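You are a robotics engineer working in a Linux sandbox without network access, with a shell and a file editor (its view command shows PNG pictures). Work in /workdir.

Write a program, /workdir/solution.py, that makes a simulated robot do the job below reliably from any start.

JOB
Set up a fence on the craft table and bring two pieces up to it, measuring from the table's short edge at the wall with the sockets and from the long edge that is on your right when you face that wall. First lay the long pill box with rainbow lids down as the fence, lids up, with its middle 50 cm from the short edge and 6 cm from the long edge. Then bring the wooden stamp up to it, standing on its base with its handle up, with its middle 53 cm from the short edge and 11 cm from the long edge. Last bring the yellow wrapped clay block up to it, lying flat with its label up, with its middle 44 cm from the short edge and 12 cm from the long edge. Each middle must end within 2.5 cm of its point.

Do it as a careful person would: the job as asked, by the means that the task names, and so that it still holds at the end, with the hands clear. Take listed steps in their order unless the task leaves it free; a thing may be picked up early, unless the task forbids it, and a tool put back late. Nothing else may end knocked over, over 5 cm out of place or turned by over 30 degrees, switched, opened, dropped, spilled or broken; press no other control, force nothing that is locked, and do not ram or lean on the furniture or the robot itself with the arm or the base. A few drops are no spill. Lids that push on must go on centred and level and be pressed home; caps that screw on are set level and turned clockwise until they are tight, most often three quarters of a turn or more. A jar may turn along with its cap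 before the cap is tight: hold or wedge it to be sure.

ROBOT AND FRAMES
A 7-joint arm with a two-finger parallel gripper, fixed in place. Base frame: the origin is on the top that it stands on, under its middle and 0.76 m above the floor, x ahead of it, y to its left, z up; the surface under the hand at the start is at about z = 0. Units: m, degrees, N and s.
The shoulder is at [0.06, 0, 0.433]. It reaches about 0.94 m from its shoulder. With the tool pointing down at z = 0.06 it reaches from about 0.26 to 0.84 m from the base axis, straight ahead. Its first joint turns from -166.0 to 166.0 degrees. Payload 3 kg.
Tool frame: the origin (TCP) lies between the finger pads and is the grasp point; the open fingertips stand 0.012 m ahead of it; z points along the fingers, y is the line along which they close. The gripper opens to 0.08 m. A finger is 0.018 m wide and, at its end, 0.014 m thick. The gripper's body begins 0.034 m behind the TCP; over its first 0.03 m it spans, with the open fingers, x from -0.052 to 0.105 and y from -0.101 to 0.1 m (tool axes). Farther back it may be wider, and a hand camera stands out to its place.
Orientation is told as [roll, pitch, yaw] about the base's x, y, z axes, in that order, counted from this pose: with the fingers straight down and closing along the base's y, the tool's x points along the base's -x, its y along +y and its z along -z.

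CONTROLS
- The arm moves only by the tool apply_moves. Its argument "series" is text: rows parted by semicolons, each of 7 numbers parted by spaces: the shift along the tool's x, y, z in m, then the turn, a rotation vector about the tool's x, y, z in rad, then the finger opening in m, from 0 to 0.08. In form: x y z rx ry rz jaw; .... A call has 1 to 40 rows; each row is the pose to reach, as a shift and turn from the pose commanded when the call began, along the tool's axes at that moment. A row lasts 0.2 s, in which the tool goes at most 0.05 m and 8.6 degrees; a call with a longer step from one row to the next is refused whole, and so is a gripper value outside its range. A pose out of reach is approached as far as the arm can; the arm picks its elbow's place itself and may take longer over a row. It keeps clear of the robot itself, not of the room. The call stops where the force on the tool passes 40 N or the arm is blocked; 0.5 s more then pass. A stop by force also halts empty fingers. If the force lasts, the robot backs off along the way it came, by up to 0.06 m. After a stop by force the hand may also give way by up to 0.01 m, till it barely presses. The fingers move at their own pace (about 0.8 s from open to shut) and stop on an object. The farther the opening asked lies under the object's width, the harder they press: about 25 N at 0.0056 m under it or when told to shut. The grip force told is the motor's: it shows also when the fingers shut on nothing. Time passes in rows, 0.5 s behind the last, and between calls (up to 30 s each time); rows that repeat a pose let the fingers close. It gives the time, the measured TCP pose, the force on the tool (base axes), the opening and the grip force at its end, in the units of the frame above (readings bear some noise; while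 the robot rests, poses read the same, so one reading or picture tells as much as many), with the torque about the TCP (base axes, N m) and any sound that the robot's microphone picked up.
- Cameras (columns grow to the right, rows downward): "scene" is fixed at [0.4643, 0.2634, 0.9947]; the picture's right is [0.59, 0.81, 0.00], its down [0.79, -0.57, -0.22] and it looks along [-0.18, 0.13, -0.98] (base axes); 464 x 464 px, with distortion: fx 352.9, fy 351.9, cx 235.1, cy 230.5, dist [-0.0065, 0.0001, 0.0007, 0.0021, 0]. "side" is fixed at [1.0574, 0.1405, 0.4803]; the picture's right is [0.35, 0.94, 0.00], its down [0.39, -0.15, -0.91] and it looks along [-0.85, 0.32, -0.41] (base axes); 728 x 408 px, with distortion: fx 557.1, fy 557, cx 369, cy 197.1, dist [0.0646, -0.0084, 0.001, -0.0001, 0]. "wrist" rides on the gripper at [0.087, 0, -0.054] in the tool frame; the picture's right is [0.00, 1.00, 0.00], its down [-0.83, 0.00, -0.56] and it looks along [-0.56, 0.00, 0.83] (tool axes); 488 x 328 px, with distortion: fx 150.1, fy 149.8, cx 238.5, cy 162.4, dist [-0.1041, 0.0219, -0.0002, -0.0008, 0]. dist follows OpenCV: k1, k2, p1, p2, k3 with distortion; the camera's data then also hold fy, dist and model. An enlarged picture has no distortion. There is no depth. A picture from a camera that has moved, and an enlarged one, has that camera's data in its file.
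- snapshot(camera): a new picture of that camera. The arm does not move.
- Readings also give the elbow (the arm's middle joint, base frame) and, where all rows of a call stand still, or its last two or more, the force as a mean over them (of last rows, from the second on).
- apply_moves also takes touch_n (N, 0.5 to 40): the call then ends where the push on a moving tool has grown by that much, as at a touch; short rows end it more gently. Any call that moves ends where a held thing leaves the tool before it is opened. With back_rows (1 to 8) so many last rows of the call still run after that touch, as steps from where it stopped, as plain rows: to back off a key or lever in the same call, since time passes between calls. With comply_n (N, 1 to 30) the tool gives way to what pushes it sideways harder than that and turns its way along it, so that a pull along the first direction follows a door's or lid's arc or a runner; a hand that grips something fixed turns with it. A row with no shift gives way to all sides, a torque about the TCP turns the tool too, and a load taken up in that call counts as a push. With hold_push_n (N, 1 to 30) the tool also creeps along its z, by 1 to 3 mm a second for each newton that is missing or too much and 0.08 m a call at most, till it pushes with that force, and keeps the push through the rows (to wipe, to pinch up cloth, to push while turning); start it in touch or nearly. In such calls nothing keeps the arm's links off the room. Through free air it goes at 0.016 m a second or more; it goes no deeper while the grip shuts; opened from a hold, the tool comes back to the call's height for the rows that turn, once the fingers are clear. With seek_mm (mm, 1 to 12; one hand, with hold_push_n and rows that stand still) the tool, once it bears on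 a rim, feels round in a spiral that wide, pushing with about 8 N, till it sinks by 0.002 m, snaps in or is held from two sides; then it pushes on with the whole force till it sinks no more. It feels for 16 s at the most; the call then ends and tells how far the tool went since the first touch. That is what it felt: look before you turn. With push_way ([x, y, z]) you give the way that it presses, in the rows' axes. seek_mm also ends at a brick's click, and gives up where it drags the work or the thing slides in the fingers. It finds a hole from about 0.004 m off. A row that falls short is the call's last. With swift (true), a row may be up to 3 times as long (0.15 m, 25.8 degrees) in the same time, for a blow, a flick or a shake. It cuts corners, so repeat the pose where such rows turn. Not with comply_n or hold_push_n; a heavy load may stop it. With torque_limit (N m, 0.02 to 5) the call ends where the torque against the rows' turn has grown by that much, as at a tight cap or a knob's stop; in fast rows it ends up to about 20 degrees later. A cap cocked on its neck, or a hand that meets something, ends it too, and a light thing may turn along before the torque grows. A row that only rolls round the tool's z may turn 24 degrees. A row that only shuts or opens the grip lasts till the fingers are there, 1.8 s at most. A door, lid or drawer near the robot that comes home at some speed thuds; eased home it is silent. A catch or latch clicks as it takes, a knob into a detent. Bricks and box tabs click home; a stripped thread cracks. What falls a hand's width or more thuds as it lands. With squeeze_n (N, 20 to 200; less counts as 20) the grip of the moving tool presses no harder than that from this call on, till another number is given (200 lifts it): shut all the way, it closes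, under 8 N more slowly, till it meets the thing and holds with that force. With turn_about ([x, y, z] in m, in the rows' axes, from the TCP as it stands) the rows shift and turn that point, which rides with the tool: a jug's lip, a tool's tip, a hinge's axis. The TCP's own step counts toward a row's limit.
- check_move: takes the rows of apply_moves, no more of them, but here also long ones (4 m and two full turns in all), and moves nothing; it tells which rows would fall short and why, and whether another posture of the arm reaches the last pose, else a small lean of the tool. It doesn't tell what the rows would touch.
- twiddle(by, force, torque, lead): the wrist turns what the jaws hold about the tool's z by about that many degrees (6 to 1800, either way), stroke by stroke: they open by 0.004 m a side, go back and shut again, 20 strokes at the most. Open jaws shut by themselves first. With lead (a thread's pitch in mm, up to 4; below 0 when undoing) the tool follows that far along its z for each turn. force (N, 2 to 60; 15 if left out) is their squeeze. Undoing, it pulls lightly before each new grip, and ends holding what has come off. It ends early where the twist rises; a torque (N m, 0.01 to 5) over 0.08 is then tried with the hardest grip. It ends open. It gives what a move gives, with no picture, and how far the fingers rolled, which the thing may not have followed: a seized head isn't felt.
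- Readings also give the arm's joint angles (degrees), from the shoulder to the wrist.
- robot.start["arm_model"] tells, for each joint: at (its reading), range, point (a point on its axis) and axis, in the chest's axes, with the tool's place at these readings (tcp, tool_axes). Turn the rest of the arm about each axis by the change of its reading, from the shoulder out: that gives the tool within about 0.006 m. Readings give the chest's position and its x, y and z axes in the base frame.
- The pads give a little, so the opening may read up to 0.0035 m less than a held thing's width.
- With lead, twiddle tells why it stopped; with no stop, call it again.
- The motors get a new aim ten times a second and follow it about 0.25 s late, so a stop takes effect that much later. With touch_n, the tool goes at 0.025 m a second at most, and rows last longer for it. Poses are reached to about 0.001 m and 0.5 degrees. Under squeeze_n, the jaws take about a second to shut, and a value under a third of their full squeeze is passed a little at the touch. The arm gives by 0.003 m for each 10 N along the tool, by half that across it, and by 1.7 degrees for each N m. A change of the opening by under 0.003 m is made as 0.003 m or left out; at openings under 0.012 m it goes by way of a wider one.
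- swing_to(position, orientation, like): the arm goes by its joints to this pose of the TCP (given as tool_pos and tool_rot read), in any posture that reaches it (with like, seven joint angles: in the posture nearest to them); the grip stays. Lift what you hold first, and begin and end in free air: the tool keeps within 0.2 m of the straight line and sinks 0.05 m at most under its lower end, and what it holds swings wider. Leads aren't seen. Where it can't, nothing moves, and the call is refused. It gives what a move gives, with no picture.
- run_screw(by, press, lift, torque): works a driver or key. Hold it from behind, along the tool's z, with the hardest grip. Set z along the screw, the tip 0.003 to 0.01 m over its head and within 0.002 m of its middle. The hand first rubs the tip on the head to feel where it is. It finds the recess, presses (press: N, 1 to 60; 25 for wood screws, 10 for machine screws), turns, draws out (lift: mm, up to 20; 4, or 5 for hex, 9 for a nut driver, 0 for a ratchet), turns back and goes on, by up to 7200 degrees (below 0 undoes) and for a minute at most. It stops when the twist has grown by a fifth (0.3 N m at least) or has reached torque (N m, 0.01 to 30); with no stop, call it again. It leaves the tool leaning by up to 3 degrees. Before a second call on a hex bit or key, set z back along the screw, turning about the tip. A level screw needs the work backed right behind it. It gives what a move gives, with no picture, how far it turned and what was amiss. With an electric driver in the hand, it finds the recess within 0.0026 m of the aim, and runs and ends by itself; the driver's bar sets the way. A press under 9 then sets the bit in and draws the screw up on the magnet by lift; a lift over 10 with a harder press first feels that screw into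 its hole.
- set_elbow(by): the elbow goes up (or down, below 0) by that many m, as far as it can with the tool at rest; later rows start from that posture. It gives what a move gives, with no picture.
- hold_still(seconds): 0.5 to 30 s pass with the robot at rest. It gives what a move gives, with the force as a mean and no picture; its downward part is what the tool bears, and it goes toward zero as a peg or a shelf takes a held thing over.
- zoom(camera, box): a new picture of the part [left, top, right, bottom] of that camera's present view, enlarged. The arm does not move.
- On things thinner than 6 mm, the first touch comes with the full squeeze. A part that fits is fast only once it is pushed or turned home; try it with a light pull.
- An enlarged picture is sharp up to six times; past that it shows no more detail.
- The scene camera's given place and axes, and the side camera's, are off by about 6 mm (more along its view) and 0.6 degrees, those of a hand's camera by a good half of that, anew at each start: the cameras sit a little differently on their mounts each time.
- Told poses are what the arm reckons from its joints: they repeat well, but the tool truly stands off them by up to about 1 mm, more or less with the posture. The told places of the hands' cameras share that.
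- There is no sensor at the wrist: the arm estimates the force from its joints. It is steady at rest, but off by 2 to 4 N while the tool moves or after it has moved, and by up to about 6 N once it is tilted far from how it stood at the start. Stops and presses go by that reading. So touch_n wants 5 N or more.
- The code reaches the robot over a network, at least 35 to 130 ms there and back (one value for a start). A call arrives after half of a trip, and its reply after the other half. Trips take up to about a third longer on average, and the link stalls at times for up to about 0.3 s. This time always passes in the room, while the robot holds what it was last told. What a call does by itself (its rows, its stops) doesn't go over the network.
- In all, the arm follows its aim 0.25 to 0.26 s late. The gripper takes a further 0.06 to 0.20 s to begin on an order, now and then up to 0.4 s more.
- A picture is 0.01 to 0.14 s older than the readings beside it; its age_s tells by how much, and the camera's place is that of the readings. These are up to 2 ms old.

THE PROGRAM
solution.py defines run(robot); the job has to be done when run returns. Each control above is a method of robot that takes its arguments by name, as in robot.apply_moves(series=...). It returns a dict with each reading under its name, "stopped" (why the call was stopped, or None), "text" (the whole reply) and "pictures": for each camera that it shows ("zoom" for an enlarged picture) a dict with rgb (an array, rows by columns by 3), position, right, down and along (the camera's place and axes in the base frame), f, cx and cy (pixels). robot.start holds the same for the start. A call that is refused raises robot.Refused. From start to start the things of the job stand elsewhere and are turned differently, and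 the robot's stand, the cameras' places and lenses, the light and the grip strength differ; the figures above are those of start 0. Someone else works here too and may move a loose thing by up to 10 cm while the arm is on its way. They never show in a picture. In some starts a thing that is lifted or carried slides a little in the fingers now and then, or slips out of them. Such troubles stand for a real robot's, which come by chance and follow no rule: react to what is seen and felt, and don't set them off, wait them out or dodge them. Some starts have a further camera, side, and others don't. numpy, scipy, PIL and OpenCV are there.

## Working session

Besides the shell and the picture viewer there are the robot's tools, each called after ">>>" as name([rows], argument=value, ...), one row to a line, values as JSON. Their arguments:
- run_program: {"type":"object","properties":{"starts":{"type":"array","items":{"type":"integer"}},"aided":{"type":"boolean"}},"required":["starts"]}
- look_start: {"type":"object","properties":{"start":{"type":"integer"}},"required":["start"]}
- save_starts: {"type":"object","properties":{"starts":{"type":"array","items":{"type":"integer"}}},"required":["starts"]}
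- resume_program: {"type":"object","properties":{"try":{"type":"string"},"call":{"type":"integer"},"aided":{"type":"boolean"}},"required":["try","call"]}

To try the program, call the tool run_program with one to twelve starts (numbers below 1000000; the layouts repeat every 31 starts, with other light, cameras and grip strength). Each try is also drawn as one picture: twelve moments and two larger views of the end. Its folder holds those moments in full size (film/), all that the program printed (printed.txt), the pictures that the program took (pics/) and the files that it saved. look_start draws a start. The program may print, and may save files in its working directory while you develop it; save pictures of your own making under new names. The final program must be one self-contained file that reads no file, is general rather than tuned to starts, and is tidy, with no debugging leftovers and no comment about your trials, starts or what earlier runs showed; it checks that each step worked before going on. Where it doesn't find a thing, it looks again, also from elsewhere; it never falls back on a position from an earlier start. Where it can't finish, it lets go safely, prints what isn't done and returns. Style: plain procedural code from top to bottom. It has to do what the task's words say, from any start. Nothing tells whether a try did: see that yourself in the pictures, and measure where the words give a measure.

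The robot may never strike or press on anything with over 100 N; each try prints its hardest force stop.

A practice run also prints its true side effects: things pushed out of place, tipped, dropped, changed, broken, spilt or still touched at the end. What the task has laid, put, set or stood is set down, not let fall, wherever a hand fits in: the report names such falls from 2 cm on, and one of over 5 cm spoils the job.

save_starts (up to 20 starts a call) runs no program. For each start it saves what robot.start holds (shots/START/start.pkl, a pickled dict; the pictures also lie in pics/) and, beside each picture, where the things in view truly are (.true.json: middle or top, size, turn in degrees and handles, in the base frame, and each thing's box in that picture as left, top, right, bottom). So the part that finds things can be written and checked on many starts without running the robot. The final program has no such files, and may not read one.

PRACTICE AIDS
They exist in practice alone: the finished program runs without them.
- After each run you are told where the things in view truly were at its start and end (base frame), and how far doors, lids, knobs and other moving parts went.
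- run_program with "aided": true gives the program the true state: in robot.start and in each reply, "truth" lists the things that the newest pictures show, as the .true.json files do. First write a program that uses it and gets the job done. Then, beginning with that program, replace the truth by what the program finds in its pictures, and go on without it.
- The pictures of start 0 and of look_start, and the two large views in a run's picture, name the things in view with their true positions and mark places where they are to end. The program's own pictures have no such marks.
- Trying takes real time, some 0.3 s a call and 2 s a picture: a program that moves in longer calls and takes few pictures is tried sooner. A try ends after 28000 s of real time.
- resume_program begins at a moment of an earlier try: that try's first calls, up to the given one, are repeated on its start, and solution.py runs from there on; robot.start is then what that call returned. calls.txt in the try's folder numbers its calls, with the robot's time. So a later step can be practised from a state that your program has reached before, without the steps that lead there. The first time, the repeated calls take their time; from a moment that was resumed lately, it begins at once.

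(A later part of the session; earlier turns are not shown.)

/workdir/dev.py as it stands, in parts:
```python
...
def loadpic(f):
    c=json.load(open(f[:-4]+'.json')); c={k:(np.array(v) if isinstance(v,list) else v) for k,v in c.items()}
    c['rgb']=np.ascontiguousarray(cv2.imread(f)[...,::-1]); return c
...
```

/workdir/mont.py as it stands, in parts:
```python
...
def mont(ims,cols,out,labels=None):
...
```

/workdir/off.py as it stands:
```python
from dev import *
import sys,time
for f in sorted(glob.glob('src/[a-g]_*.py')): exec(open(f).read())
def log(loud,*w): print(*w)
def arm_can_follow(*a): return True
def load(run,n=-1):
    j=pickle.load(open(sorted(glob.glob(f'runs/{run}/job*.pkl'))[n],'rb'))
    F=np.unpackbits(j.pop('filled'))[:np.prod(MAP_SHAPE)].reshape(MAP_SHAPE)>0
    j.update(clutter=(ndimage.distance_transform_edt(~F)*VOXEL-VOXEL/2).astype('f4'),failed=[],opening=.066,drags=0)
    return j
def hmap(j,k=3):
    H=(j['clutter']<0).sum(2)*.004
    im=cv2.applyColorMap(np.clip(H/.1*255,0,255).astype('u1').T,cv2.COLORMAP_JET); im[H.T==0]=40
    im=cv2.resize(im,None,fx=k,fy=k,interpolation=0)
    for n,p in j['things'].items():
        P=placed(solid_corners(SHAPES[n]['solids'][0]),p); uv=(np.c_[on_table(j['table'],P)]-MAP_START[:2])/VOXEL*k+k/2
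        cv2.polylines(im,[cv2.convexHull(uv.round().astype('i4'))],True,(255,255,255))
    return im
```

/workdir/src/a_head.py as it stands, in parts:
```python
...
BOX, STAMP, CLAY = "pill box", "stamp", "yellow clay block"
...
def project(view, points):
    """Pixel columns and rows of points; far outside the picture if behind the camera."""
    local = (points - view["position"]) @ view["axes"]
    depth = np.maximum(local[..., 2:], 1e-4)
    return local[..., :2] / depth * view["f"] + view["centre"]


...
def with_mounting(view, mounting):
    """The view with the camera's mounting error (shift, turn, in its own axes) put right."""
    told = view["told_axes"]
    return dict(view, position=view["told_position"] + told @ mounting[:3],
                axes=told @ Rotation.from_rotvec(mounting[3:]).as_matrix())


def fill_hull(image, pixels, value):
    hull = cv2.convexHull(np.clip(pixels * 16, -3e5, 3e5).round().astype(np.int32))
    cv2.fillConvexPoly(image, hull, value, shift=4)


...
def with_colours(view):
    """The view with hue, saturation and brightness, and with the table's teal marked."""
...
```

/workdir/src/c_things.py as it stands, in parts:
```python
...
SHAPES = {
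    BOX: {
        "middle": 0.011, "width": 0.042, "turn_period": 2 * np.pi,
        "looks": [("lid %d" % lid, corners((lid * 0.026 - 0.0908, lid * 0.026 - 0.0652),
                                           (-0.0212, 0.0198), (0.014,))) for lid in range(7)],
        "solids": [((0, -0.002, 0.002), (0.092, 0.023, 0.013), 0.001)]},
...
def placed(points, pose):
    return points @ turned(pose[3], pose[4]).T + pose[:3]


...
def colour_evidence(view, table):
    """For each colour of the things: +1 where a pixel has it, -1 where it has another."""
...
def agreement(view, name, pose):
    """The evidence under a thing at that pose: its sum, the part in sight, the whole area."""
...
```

>>> run_program(starts=[3,4,5,8,9,11])

```text
start 3: the program ran to its end; ended at 150 s after 90 calls; force stops 0; side effects: none; picture: runs/014_start3/film.png
truly, at the start (base frame, m): pill box middle [0.284, 0.236, 0.011], turned 45.0 degrees; craft table top [-0.028, 0.311, 0.0], turned 45.0 degrees; rubber stamp middle [0.454, 0.496, 0.039], turned 135.0 degrees; wrapped clay block middle [0.322, 0.457, 0.008], turned 96.0 degrees; glass eye middle [0.158, 0.494, 0.006], turned 125.0 degrees; glass eye middle [0.179, 0.486, 0.006], turned 45.0 degrees; glass eye middle [0.141, 0.526, 0.006], turned -155.0 degrees; glass eye middle [0.13, 0.546, 0.006], turned -75.0 degrees; finished eye tray middle [0.166, 0.527, 0.005], turned 45.0 degrees; glass eye middle [0.167, 0.544, 0.006], turned -115.0 degrees; glass eye middle [0.193, 0.536, 0.006], turned 165.0 degrees; glass eye middle [0.146, 0.57, 0.006], turned -35.0 degrees; glass eye middle [0.215, 0.516, 0.006], turned 85.0 degrees; wrapped clay block middle [0.064, 0.318, 0.008], turned 45.0 degrees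; clay offcut middle [0.057, 0.573, 0.002], turned 65.0 degrees; clay offcut middle [0.06, 0.603, 0.002], turned 135.0 degrees
truly, at the end (base frame, m): pill box middle [0.439, 0.335, 0.011], turned 45.0 degrees; craft table top [-0.028, 0.311, 0.0], turned 45.0 degrees; rubber stamp middle [0.376, 0.35, 0.039], turned 45.0 degrees; wrapped clay block middle [0.436, 0.426, 0.008], turned 118.0 degrees; tuesday lid middle [0.403, 0.298, 0.024], turned to -0.0 degrees (shut 0.0, open 125.0); wednesday lid middle [0.421, 0.316, 0.024], turned to -0.0 degrees (shut 0.0, open 125.0); monday lid middle [0.385, 0.279, 0.024], turned to -0.0 degrees (shut 0.0, open 125.0); thursday lid middle [0.44, 0.334, 0.024], turned to -0.0 degrees (shut 0.0, open 125.0); friday lid middle [0.458, 0.353, 0.024], turned to -0.0 degrees (shut 0.0, open 125.0); saturday lid middle [0.476, 0.371, 0.024], turned to -0.0 degrees (shut 0.0, open 125.0); sunday lid middle [0.495, 0.39, 0.024], turned to -0.0 degrees (shut 0.0, open 125.0); glass eye middle [0.215, 0.516, 0.006], turned 85.0 degrees; glass eye middle [0.179, 0.486, 0.006], turned 45.0 degrees; glass eye middle [0.158, 0.494, 0.006], turned 125.0 degrees; glass eye middle [0.193, 0.536, 0.006], turned 165.0 degrees; finished eye tray middle [0.166, 0.527, 0.005], turned 45.0 degrees
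truly, parts that move: dial turns from 0 (shut) to 355 (open) degrees: 0 at the start, 0 to 0 on the way, 0 at the end; sunday lid turns from 0 (shut) to 125 (open) degrees: -0 at the start, -0 to -0 on the way, -0 at the end; saturday lid turns from 0 (shut) to 125 (open) degrees: -0 at the start, -0 to -0 on the way, -0 at the end; friday lid turns from 0 (shut) to 125 (open) degrees: -0 at the start, -0 to -0 on the way, -0 at the end; thursday lid turns from 0 (shut) to 125 (open) degrees: -0 at the start, -0 to -0 on the way, -0 at the end; wednesday lid turns from 0 (shut) to 125 (open) degrees: -0 at the start, -0 to -0 on the way, -0 at the end; tuesday lid turns from 0 (shut) to 125 (open) degrees: -0 at the start, -0 to -0 on the way, -0 at the end; monday lid turns from 0 (shut) to 125 (open) degrees: -0 at the start, -0 to -0 on the way, -0 at the end
The pill box is 0.3 cm from its point.
The stamp is 0.5 cm from its point.
The yellow clay block is 0.3 cm from its point.

start 4: the program ran to its end; ended at 195 s after 124 calls; force stops 0; side effects: none; picture: runs/014_start4/film.png
truly, at the start (base frame, m): pill box middle [0.257, 0.447, 0.011], turned 45.0 degrees; craft table top [-0.028, 0.311, 0.0], turned 45.0 degrees; rubber stamp middle [0.331, 0.233, 0.039], turned 135.0 degrees; wrapped clay block middle [0.435, 0.582, 0.008], turned -138.0 degrees; glass eye middle [0.13, 0.546, 0.006], turned -75.0 degrees; glass eye middle [0.141, 0.526, 0.006], turned -155.0 degrees; glass eye middle [0.146, 0.57, 0.006], turned -35.0 degrees; glass eye middle [0.167, 0.544, 0.006], turned -115.0 degrees; glass eye middle [0.158, 0.494, 0.006], turned 125.0 degrees; finished eye tray middle [0.166, 0.527, 0.005], turned 45.0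 degrees; glass eye middle [0.179, 0.486, 0.006], turned 45.0 degrees; glass eye middle [0.193, 0.536, 0.006], turned 165.0 degrees; clay offcut middle [0.057, 0.573, 0.002], turned 65.0 degrees; glass eye middle [0.215, 0.516, 0.006], turned 85.0 degrees; clay offcut middle [0.06, 0.603, 0.002], turned 135.0 degrees; dial middle [0.226, 0.665, 0.048], turned to 0.0 degrees (shut 0.0, open 355.0)
truly, at the end (base frame, m): pill box middle [0.44, 0.335, 0.011], turned 45.0 degrees; craft table top [-0.028, 0.311, 0.0], turned 45.0 degrees; rubber stamp middle [0.377, 0.348, 0.039], turned -130.0 degrees; wrapped clay block middle [0.433, 0.426, 0.008], turned 120.0 degrees; tuesday lid middle [0.403, 0.298, 0.024], turned to -0.0 degrees (shut 0.0, open 125.0); wednesday lid middle [0.422, 0.316, 0.024], turned to -0.0 degrees (shut 0.0, open 125.0); monday lid middle [0.385, 0.28, 0.024], turned to -0.0 degrees (shut 0.0, open 125.0); thursday lid middle [0.44, 0.335, 0.024], turned to -0.0 degrees (shut 0.0, open 125.0); friday lid middle [0.459, 0.353, 0.024], turned to -0.0 degrees (shut 0.0, open 125.0); saturday lid middle [0.477, 0.371, 0.024], turned to -0.0 degrees (shut 0.0, open 125.0); sunday lid middle [0.496, 0.39, 0.024], turned to -0.0 degrees (shut 0.0, open 125.0); glass eye middle [0.215, 0.516, 0.006], turned 85.0 degrees; glass eye middle [0.179, 0.486, 0.006], turned 45.0 degrees; glass eye middle [0.158, 0.494, 0.006], turned 125.0 degrees; glass eye middle [0.193, 0.536, 0.006], turned 165.0 degrees; finished eye tray middle [0.166, 0.527, 0.005], turned 45.0 degrees
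truly, parts that move: dial turns from 0 (shut) to 355 (open) degrees: 0 at the start, 0 to 0 on the way, 0 at the end; monday lid turns from 0 (shut) to 125 (open) degrees: -0 at the start, -0 to -0 on the way, -0 at the end; tuesday lid turns from 0 (shut) to 125 (open) degrees: -0 at the start, -0 to -0 on the way, -0 at the end; wednesday lid turns from 0 (shut) to 125 (open) degrees: -0 at the start, -0 to -0 on the way, -0 at the end; thursday lid turns from 0 (shut) to 125 (open) degrees: -0 at the start, -0 to -0 on the way, -0 at the end; friday lid turns from 0 (shut) to 125 (open) degrees: -0 at the start, -0 to -0 on the way, -0 at the end; saturday lid turns from 0 (shut) to 125 (open) degrees: -0 at the start, -0 to -0 on the way, -0 at the end; sunday lid turns from 0 (shut) to 125 (open) degrees: -0 at the start, -0 to -0 on the way, -0 at the end
 close pill b z 0.015 fit 0.00 sight 0.00 [0. 0. 0. 0. 0.]
The pill box is not under the fingers.
 after pill b [0.5488 0.2642] [0. 0.] t 65.7
 move short [-0.072  0.044 -0.     0.004  0.003] stopped in row 7: the held thing left the tool; the commande [24.1, 44.2, 18.0, 128.8, -55.7, 14.5, -133.1]
 carried False 0.0007 [3.60e-01 3.72e-01 3.90e-02 3.93e+00 3.00e-03]
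The pill box did not stay in the fingers all the way.
 after pill b [0.5258 0.171 ] [0. 0.] t 92.9
The pill box is 0.5 cm from its point.
The stamp is 0.3 cm from its point.
The yellow clay block is 0.3 cm from its point.

start 5: the program ran to its end; ended at 150 s after 90 calls; force stops 0; side effects: none; picture: runs/014_start5/film.png
truly, at the start (base frame, m): pill box middle [0.396, 0.243, 0.011], turned 45.0 degrees; craft table top [0.042, 0.311, 0.0], turned 45.0 degrees; rubber stamp middle [0.251, 0.368, 0.039], turned 135.0 degrees; wrapped clay block middle [0.332, 0.445, 0.008], turned 78.0 degrees; sunday lid middle [0.452, 0.298, 0.024], turned to -0.0 degrees (shut 0.0, open 125.0); saturday lid middle [0.433, 0.279, 0.024], turned to -0.0 degrees (shut 0.0, open 125.0); friday lid middle [0.415, 0.261, 0.024], turned to -0.0 degrees (shut 0.0, open 125.0); thursday lid middle [0.397, 0.242, 0.024], turned to -0.0 degrees (shut 0.0, open 125.0); wednesday lid middle [0.378, 0.224, 0.024], turned to -0.0 degrees (shut 0.0, open 125.0); glass eye middle [0.286, 0.516, 0.006], turned 85.0 degrees; glass eye middle [0.25, 0.486, 0.006], turned 45.0 degrees; tuesday lid middle [0.36, 0.206, 0.024], turned to -0.0 degrees (shut 0.0, open 125.0); glass eye middle [0.229, 0.494, 0.006], turned 125.0 degrees; glass eye middle [0.264, 0.536, 0.006], turned 165.0 degrees; monday lid middle [0.342, 0.187, 0.024], turned to -0.0 degrees (shut 0.0, open 125.0); finished eye tray middle [0.237, 0.527, 0.005], turned 45.0 degrees
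truly, at the end (base frame, m): pill box middle [0.509, 0.336, 0.011], turned 45.0 degrees; craft table top [0.042, 0.311, 0.0], turned 45.0 degrees; rubber stamp middle [0.447, 0.351, 0.039], turned -133.0 degrees; wrapped clay block middle [0.504, 0.426, 0.008], turned 30.0 degrees; tuesday lid middle [0.473, 0.298, 0.024], turned to -0.0 degrees (shut 0.0, open 125.0); wednesday lid middle [0.491, 0.316, 0.024], turned to -0.0 degrees (shut 0.0, open 125.0); monday lid middle [0.455, 0.28, 0.024], turned to -0.0 degrees (shut 0.0, open 125.0); thursday lid middle [0.51, 0.335, 0.024], turned to -0.0 degrees (shut 0.0, open 125.0); friday lid middle [0.528, 0.353, 0.024], turned to -0.0 degrees (shut 0.0, open 125.0); saturday lid middle [0.546, 0.372, 0.024], turned to -0.0 degrees (shut 0.0, open 125.0); sunday lid middle [0.565, 0.39, 0.024], turned to -0.0 degrees (shut 0.0, open 125.0); glass eye middle [0.286, 0.516, 0.006], turned 85.0 degrees; glass eye middle [0.25, 0.486, 0.006], turned 45.0 degrees; glass eye middle [0.229, 0.494, 0.006], turned 125.0 degrees; glass eye middle [0.264, 0.536, 0.006], turned 165.0 degrees; finished eye tray middle [0.237, 0.527, 0.005], turned 45.0 degrees
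truly, parts that move: sunday lid turns from 0 (shut) to 125 (open) degrees: -0 at the start, -0 to -0 on the way, -0 at the end; saturday lid turns from 0 (shut) to 125 (open) degrees: -0 at the start, -0 to -0 on the way, -0 at the end; friday lid turns from 0 (shut) to 125 (open) degrees: -0 at the start, -0 to -0 on the way, -0 at the end; thursday lid turns from 0 (shut) to 125 (open) degrees: -0 at the start, -0 to -0 on the way, -0 at the end; wednesday lid turns from 0 (shut) to 125 (open) degrees: -0 at the start, -0 to -0 on the way, -0 at the end; tuesday lid turns from 0 (shut) to 125 (open) degrees: -0 at the start, -0 to -0 on the way, -0 at the end; monday lid turns from 0 (shut) to 125 (open) degrees: -0 at the start, -0 to -0 on the way, -0 at the end; mixer switch turns from -12 (shut) to 12 (open) degrees: -12 at the start, -12 to -12 on the way, -12 at the end
The pill box is 0.4 cm from its point.
The stamp is 0.3 cm from its point.
The yellow clay block is 0.3 cm from its point.

start 8: the program ran to its end; ended at 176 s after 112 calls; force stops 0; side effects: none; picture: runs/014_start8/film.png
truly, at the start (base frame, m): pill box middle [0.467, -0.078, 0.011], turned 0.0 degrees; craft table top [0.35, 0.24, 0.0], turned 0.0 degrees; rubber stamp middle [0.405, 0.128, 0.039], turned 90.0 degrees; wrapped clay block middle [0.754, 0.084, 0.008], turned 60.0 degrees; wrapped clay block middle [0.329, 0.18, 0.008], turned 0.0 degrees; ceramic work tile middle [0.352, 0.433, 0.004], turned 0.0 degrees; nail polish bottle middle [0.251, 0.405, 0.031], turned -24.0 degrees; painted glass cabochon middle [0.338, 0.447, 0.01], turned 0.0 degrees; painted glass cabochon middle [0.314, 0.448, 0.01], turned 0.0 degrees; clay modelling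 tool middle [0.224, 0.374, 0.012], turned -83.0 degrees; blank glass cabochon middle [0.346, 0.478, 0.01], turned 50.0 degrees; blank glass cabochon middle [0.33, 0.477, 0.01], turned 20.0 degrees; glass eye middle [0.611, 0.237, 0.006], turned 80.0 degrees; clay offcut middle [0.595, 0.365, 0.002], turned 20.0 degrees; glass eye middle [0.622, 0.272, 0.006], turned 160.0 degrees; glass eye middle [0.62, 0.217, 0.006], turned 0.0 degrees
truly, at the end (base frame, m): pill box middle [0.699, -0.074, 0.011], turned 0.0 degrees; craft table top [0.35, 0.24, 0.0], turned 0.0 degrees; rubber stamp middle [0.666, -0.02, 0.039], turned 1.0 degrees; wrapped clay block middle [0.759, -0.006, 0.008], turned 76.0 degrees; tuesday lid middle [0.647, -0.075, 0.024], turned to -0.0 degrees (shut 0.0, open 125.0); wednesday lid middle [0.673, -0.075, 0.024], turned to -0.0 degrees (shut 0.0, open 125.0); monday lid middle [0.621, -0.075, 0.024], turned to -0.0 degrees (shut 0.0, open 125.0); thursday lid middle [0.699, -0.075, 0.024], turned to -0.0 degrees (shut 0.0, open 125.0); friday lid middle [0.725, -0.075, 0.024], turned to -0.0 degrees (shut 0.0, open 125.0); saturday lid middle [0.751, -0.074, 0.024], turned to -0.0 degrees (shut 0.0, open 125.0); sunday lid middle [0.777, -0.074, 0.024], turned to -0.0 degrees (shut 0.0, open 125.0); glass eye middle [0.667, 0.212, 0.006], turned 40.0 degrees; glass eye middle [0.62, 0.217, 0.006], turned 0.0 degrees; glass eye middle [0.611, 0.237, 0.006], turned 80.0 degrees; glass eye middle [0.665, 0.243, 0.006], turned 120.0 degrees; finished eye tray middle [0.64, 0.255, 0.005], turned 0.0 degrees
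truly, parts that move: friday lid turns from 0 (shut) to 125 (open) degrees: -0 at the start, -0 to -0 on the way, -0 at the end; saturday lid turns from 0 (shut) to 125 (open) degrees: -0 at the start, -0 to -0 on the way, -0 at the end; thursday lid turns from 0 (shut) to 125 (open) degrees: -0 at the start, -0 to -0 on the way, -0 at the end; sunday lid turns from 0 (shut) to 125 (open) degrees: -0 at the start, -0 to -0 on the way, -0 at the end; wednesday lid turns from 0 (shut) to 125 (open) degrees: -0 at the start, -0 to -0 on the way, -0 at the end; tuesday lid turns from 0 (shut) to 125 (open) degrees: -0 at the start, -0 to -0 on the way, -0 at the end; monday lid turns from 0 (shut) to 125 (open) degrees: -0 at the start, -0 to -0 on the way, -0 at the end; mixer switch turns from -12 (shut) to 12 (open) degrees: -12 at the start, -12 to -12 on the way, -12 at the end
 close pill b z 0.015 fit 0.16 sight 0.95 [ 0.  -2.   0.  -1.4  0. ]
The pill box is not under the fingers.
 after pill b [0.7322 0.0516] [0. 0.] t 65.6
The pill box is 0.4 cm from its point.
The stamp is 0.5 cm from its point.
The yellow clay block is 0.4 cm from its point.

start 9: the program ran to its end; ended at 220 s after 136 calls; force stops 0; side effects: none; picture: runs/014_start9/film.png
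truly, at the start (base frame, m): pill box middle [0.293, 0.139, 0.011], turned 45.0 degrees; craft table top [0.078, 0.346, 0.0], turned 45.0 degrees; rubber stamp middle [0.449, 0.53, 0.039], turned 135.0 degrees; wrapped clay block middle [0.301, 0.354, 0.008], turned 34.0 degrees; sunday lid middle [0.349, 0.194, 0.024], turned to -0.0 degrees (shut 0.0, open 125.0); saturday lid middle [0.331, 0.175, 0.024], turned to -0.0 degrees (shut 0.0, open 125.0); friday lid middle [0.313, 0.157, 0.024], turned to -0.0 degrees (shut 0.0, open 125.0); thursday lid middle [0.294, 0.139, 0.024], turned to -0.0 degrees (shut 0.0, open 125.0); wednesday lid middle [0.276, 0.12, 0.024], turned to -0.0 degrees (shut 0.0, open 125.0); tuesday lid middle [0.257, 0.102, 0.024], turned to -0.0 degrees (shut 0.0, open 125.0); glass eye middle [0.285, 0.521, 0.006], turned 45.0 degrees; monday lid middle [0.239, 0.083, 0.024], turned to -0.0 degrees (shut 0.0, open 125.0); glass eye middle [0.321, 0.551, 0.006], turned 85.0 degrees; glass eye middle [0.264, 0.529, 0.006], turned 125.0 degrees; glass eye middle [0.299, 0.571, 0.006], turned 165.0 degrees; finished eye tray middle [0.272, 0.562, 0.005], turned 45.0 degrees
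truly, at the end (base frame, m): pill box middle [0.544, 0.372, 0.011], turned 45.0 degrees; craft table top [0.078, 0.346, 0.0], turned 45.0 degrees; rubber stamp middle [0.481, 0.384, 0.039], turned 44.0 degrees; wrapped clay block middle [0.539, 0.462, 0.008], turned 30.0 degrees; tuesday lid middle [0.508, 0.334, 0.024], turned to -0.0 degrees (shut 0.0, open 125.0); wednesday lid middle [0.526, 0.352, 0.024], turned to -0.0 degrees (shut 0.0, open 125.0); monday lid middle [0.489, 0.316, 0.024], turned to -0.0 degrees (shut 0.0, open 125.0); thursday lid middle [0.544, 0.371, 0.024], turned to -0.0 degrees (shut 0.0, open 125.0); friday lid middle [0.563, 0.389, 0.024], turned to -0.0 degrees (shut 0.0, open 125.0); saturday lid middle [0.581, 0.408, 0.024], turned to -0.0 degrees (shut 0.0, open 125.0); sunday lid middle [0.599, 0.426, 0.024], turned to -0.0 degrees (shut 0.0, open 125.0); glass eye middle [0.321, 0.551, 0.006], turned 85.0 degrees; glass eye middle [0.285, 0.521, 0.006], turned 45.0 degrees; glass eye middle [0.264, 0.529, 0.006], turned 125.0 degrees; glass eye middle [0.299, 0.571, 0.006], turned 165.0 degrees; finished eye tray middle [0.272, 0.562, 0.005], turned 45.0 degrees
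truly, parts that move: sunday lid turns from 0 (shut) to 125 (open) degrees: -0 at the start, -0 to -0 on the way, -0 at the end; saturday lid turns from 0 (shut) to 125 (open) degrees: -0 at the start, -0 to -0 on the way, -0 at the end; friday lid turns from 0 (shut) to 125 (open) degrees: -0 at the start, -0 to -0 on the way, -0 at the end; thursday lid turns from 0 (shut) to 125 (open) degrees: -0 at the start, -0 to -0 on the way, -0 at the end; wednesday lid turns from 0 (shut) to 125 (open) degrees: -0 at the start, -0 to -0 on the way, -0 at the end; tuesday lid turns from 0 (shut) to 125 (open) degrees: -0 at the start, -0 to -0 on the way, -0 at the end; monday lid turns from 0 (shut) to 125 (open) degrees: -0 at the start, -0 to -0 on the way, -0 at the end; mixer switch turns from -12 (shut) to 12 (open) degrees: -12 at the start, -12 to -12 on the way, -12 at the end
 move short [0.001 0.002 0.006 0.002 0.   ] stopped in row 4: the held thing left the tool; the commande [36.4, 51.8, 18.5, 97.1, -26.0, 34.6, -65.3]
 carried False 0.0 [0.449 0.533 0.091 2.358 0.   ]
The stamp did not stay in the fingers all the way.
 after stamp [0.4525 0.2359] [-10.   0.] t 104.4
 close yellow z 0.056 fit -0.60 sight 1.00 [-14.  12.   0.   0.   0.]
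The yellow clay block is not under the fingers.
The yellow clay block is no longer where it was.
 after yellow [0.6767 0.271 ] [-10.   0.] t 153.7
 move short [-0.135 -0.012  0.     0.036 -0.003] stopped in row 8: the held thing left the tool; the commande [47.1, 48.3, 7.2, 109.5, -37.0, 33.2, -36.8]
 carried False 0.0133 [0.4   0.454 0.042 2.131 0.258]
The yellow clay block did not stay in the fingers all the way.
 after yellow [0.5772 0.2317] [-20.   0.] t 181.4
The pill box is 0.2 cm from its point.
The stamp is 0.5 cm from its point.
The yellow clay block is 0.5 cm from its point.

start 11: the program ran to its end; ended at 159 s after 90 calls; force stops 0; side effects: none; picture: runs/014_start11/film.png
truly, at the start (base frame, m): pill box middle [0.254, 0.131, 0.011], turned 45.0 degrees; craft table top [0.007, 0.346, 0.0], turned 45.0 degrees; rubber stamp middle [0.371, 0.24, 0.039], turned 135.0 degrees; wrapped clay block middle [0.383, 0.672, 0.008], turned -1.0 degrees; sunday lid middle [0.31, 0.185, 0.024], turned to -0.0 degrees (shut 0.0, open 125.0); saturday lid middle [0.291, 0.167, 0.024], turned to -0.0 degrees (shut 0.0, open 125.0); friday lid middle [0.273, 0.148, 0.024], turned to -0.0 degrees (shut 0.0, open 125.0); thursday lid middle [0.255, 0.13, 0.024], turned to -0.0 degrees (shut 0.0, open 125.0); wednesday lid middle [0.236, 0.112, 0.024], turned to -0.0 degrees (shut 0.0, open 125.0); wrapped clay block middle [0.079, 0.334, 0.008], turned 45.0 degrees; glass eye middle [0.214, 0.521, 0.006], turned 45.0 degrees; tuesday lid middle [0.218, 0.093, 0.024], turned to -0.0 degrees (shut 0.0, open 125.0); glass eye middle [0.194, 0.529, 0.006], turned 125.0 degrees; glass eye middle [0.251, 0.551, 0.006], turned 85.0 degrees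; monday lid middle [0.199, 0.075, 0.024], turned to -0.0 degrees (shut 0.0, open 125.0); glass eye middle [0.228, 0.571, 0.006], turned 165.0 degrees
truly, at the end (base frame, m): pill box middle [0.473, 0.37, 0.011], turned 45.0 degrees; craft table top [0.007, 0.346, 0.0], turned 45.0 degrees; rubber stamp middle [0.412, 0.384, 0.039], turned -139.0 degrees; wrapped clay block middle [0.468, 0.46, 0.008], turned -136.0 degrees; tuesday lid middle [0.436, 0.333, 0.024], turned to -0.0 degrees (shut 0.0, open 125.0); wednesday lid middle [0.455, 0.351, 0.024], turned to -0.0 degrees (shut 0.0, open 125.0); monday lid middle [0.418, 0.314, 0.024], turned to -0.0 degrees (shut 0.0, open 125.0); thursday lid middle [0.473, 0.369, 0.024], turned to -0.0 degrees (shut 0.0, open 125.0); friday lid middle [0.492, 0.387, 0.024], turned to -0.0 degrees (shut 0.0, open 125.0); saturday lid middle [0.51, 0.406, 0.024], turned to -0.0 degrees (shut 0.0, open 125.0); sunday lid middle [0.529, 0.424, 0.024], turned to -0.0 degrees (shut 0.0, open 125.0); glass eye middle [0.251, 0.551, 0.006], turned 85.0 degrees; glass eye middle [0.214, 0.521, 0.006], turned 45.0 degrees; glass eye middle [0.194, 0.529, 0.006], turned 125.0 degrees; glass eye middle [0.228, 0.571, 0.006], turned 165.0 degrees; finished eye tray middle [0.202, 0.562, 0.005], turned 45.0 degrees
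truly, parts that move: sunday lid turns from 0 (shut) to 125 (open) degrees: -0 at the start, -0 to -0 on the way, -0 at the end; saturday lid turns from 0 (shut) to 125 (open) degrees: -0 at the start, -0 to -0 on the way, -0 at the end; friday lid turns from 0 (shut) to 125 (open) degrees: -0 at the start, -0 to -0 on the way, -0 at the end; thursday lid turns from 0 (shut) to 125 (open) degrees: -0 at the start, -0 to -0 on the way, -0 at the end; wednesday lid turns from 0 (shut) to 125 (open) degrees: -0 at the start, -0 to -0 on the way, -0 at the end; tuesday lid turns from 0 (shut) to 125 (open) degrees: -0 at the start, -0 to -0 on the way, -0 at the end; monday lid turns from 0 (shut) to 125 (open) degrees: -0 at the start, -0 to -0 on the way, -0 at the end; mixer switch turns from -12 (shut) to 12 (open) degrees: -12 at the start, -12 to -12 on the way, -12 at the end
 close stamp z 0.060 fit 0.70 sight 0.45 [-1.5 -1.5  0.  -4.   0. ]
yellow F c16 from 0.350 0.331 off-0.020 pit-25 yaw 44>-90 op 0.08 to 0.440 0.124 lift 0.025 3
The pill box is 0.3 cm from its point.
The stamp is 0.2 cm from its point.
The yellow clay block is 0.3 cm from its point.
```

```bash
cd /workdir; cat >> off.py <<'E'
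def viewof(f,j):
    c=loadpic(f); axes=np.array([c['right'],c['down'],c['along']]).T
    v={"told_position":c['position'],"told_axes":Rotation.from_matrix(axes).as_matrix(),"f":c['f'],"centre":np.array([c['cx'],c['cy']]),"rgb":c['rgb']}
    v=with_mounting(v,j['mounting']); v['open']=np.ones(c['rgb'].shape[:2],bool); v=with_colours(v); v['evidence']=colour_evidence(v,j['table']); return v
def zooms(run): return sorted(glob.glob(f'runs/{run}/pics/*zoom.png'))
E
python - <<'E'
from off import *
ims=[]
for r in ('014_start4','014_start8'):
    j=load(r,0); f=[f for f in zooms(r) if json.load(open(f[:-4]+'.json'))['position'][2]<0.08][0]; v=viewof(f,j)
    print(f,v['table_hue'],v['table_value'],agreement(v,BOX,j['things'][BOX]))
    ims.append(np.ascontiguousarray(v['rgb'][...,::-1]))
    e=np.zeros(v['open'].shape)
    for c,p in SHAPES[BOX]['looks']:
        m=np.zeros(e.shape,'u1'); fill_hull(m,project(v,placed(p,j['things'][BOX])),1); e[m>0]=v['evidence'][c][m>0]
        if m.sum(): print(c,m.sum(),*[np.percentile(v[k][m>0],[25,50,75]).round(2) for k in('hue','saturation','value')])
    ims.append(((e+1)*127).astype('u1'))
mont(ims,2,'viz/a.png')
E
```

```text
runs/014_start4/pics/046_zoom.png 182.23822 0.62934 (0.0, 0.0, 1.0)
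lid 2 20171 [50.71 51.22 52.02] [0.5  0.81 0.9 ] [0.95 0.98 1.  ]
lid 3 7732 [125.   126.05 128.18] [0.34 0.56 0.62] [0.71 0.72 0.86]
lid 4 3455 [196.84 197.64 198.33] [0.74 0.8  0.83] [0.7  0.77 0.82]
lid 5 1836 [236.74 241.67 244.58] [0.64 0.71 0.75] [0.45 0.51 0.57]
lid 6 1116 [282.21 290.3  298.35] [0.33 0.49 0.56] [0.44 0.49 0.59]
runs/014_start8/pics/046_zoom.png 159.90576 0.5364483 (2138.45654296875, np.int64(29826), np.int64(29826))
lid 0 494 [ 9.8  22.2  28.88] [0.27 0.57 0.75] [0.58 0.68 0.73]
lid 1 661 [29.29 31.   40.78] [0.52 0.71 0.75] [0.59 0.64 0.69]
lid 2 996 [47.37 48.37 72.76] [0.45 0.65 0.73] [0.35 0.52 0.6 ]
lid 3 1604 [ 98.41 104.01 118.26] [0.46 0.55 0.61] [0.35 0.37 0.41]
lid 4 2915 [189.85 190.76 191.82] [0.57 0.77 0.8 ] [0.43 0.47 0.5 ]
lid 5 6159 [249.93 250.83 253.34] [0.38 0.59 0.6 ] [0.5  0.51 0.53]
lid 6 17148 [315.64 317.26 320.08] [0.39 0.62 0.66] [0.55 0.58 0.64]
```

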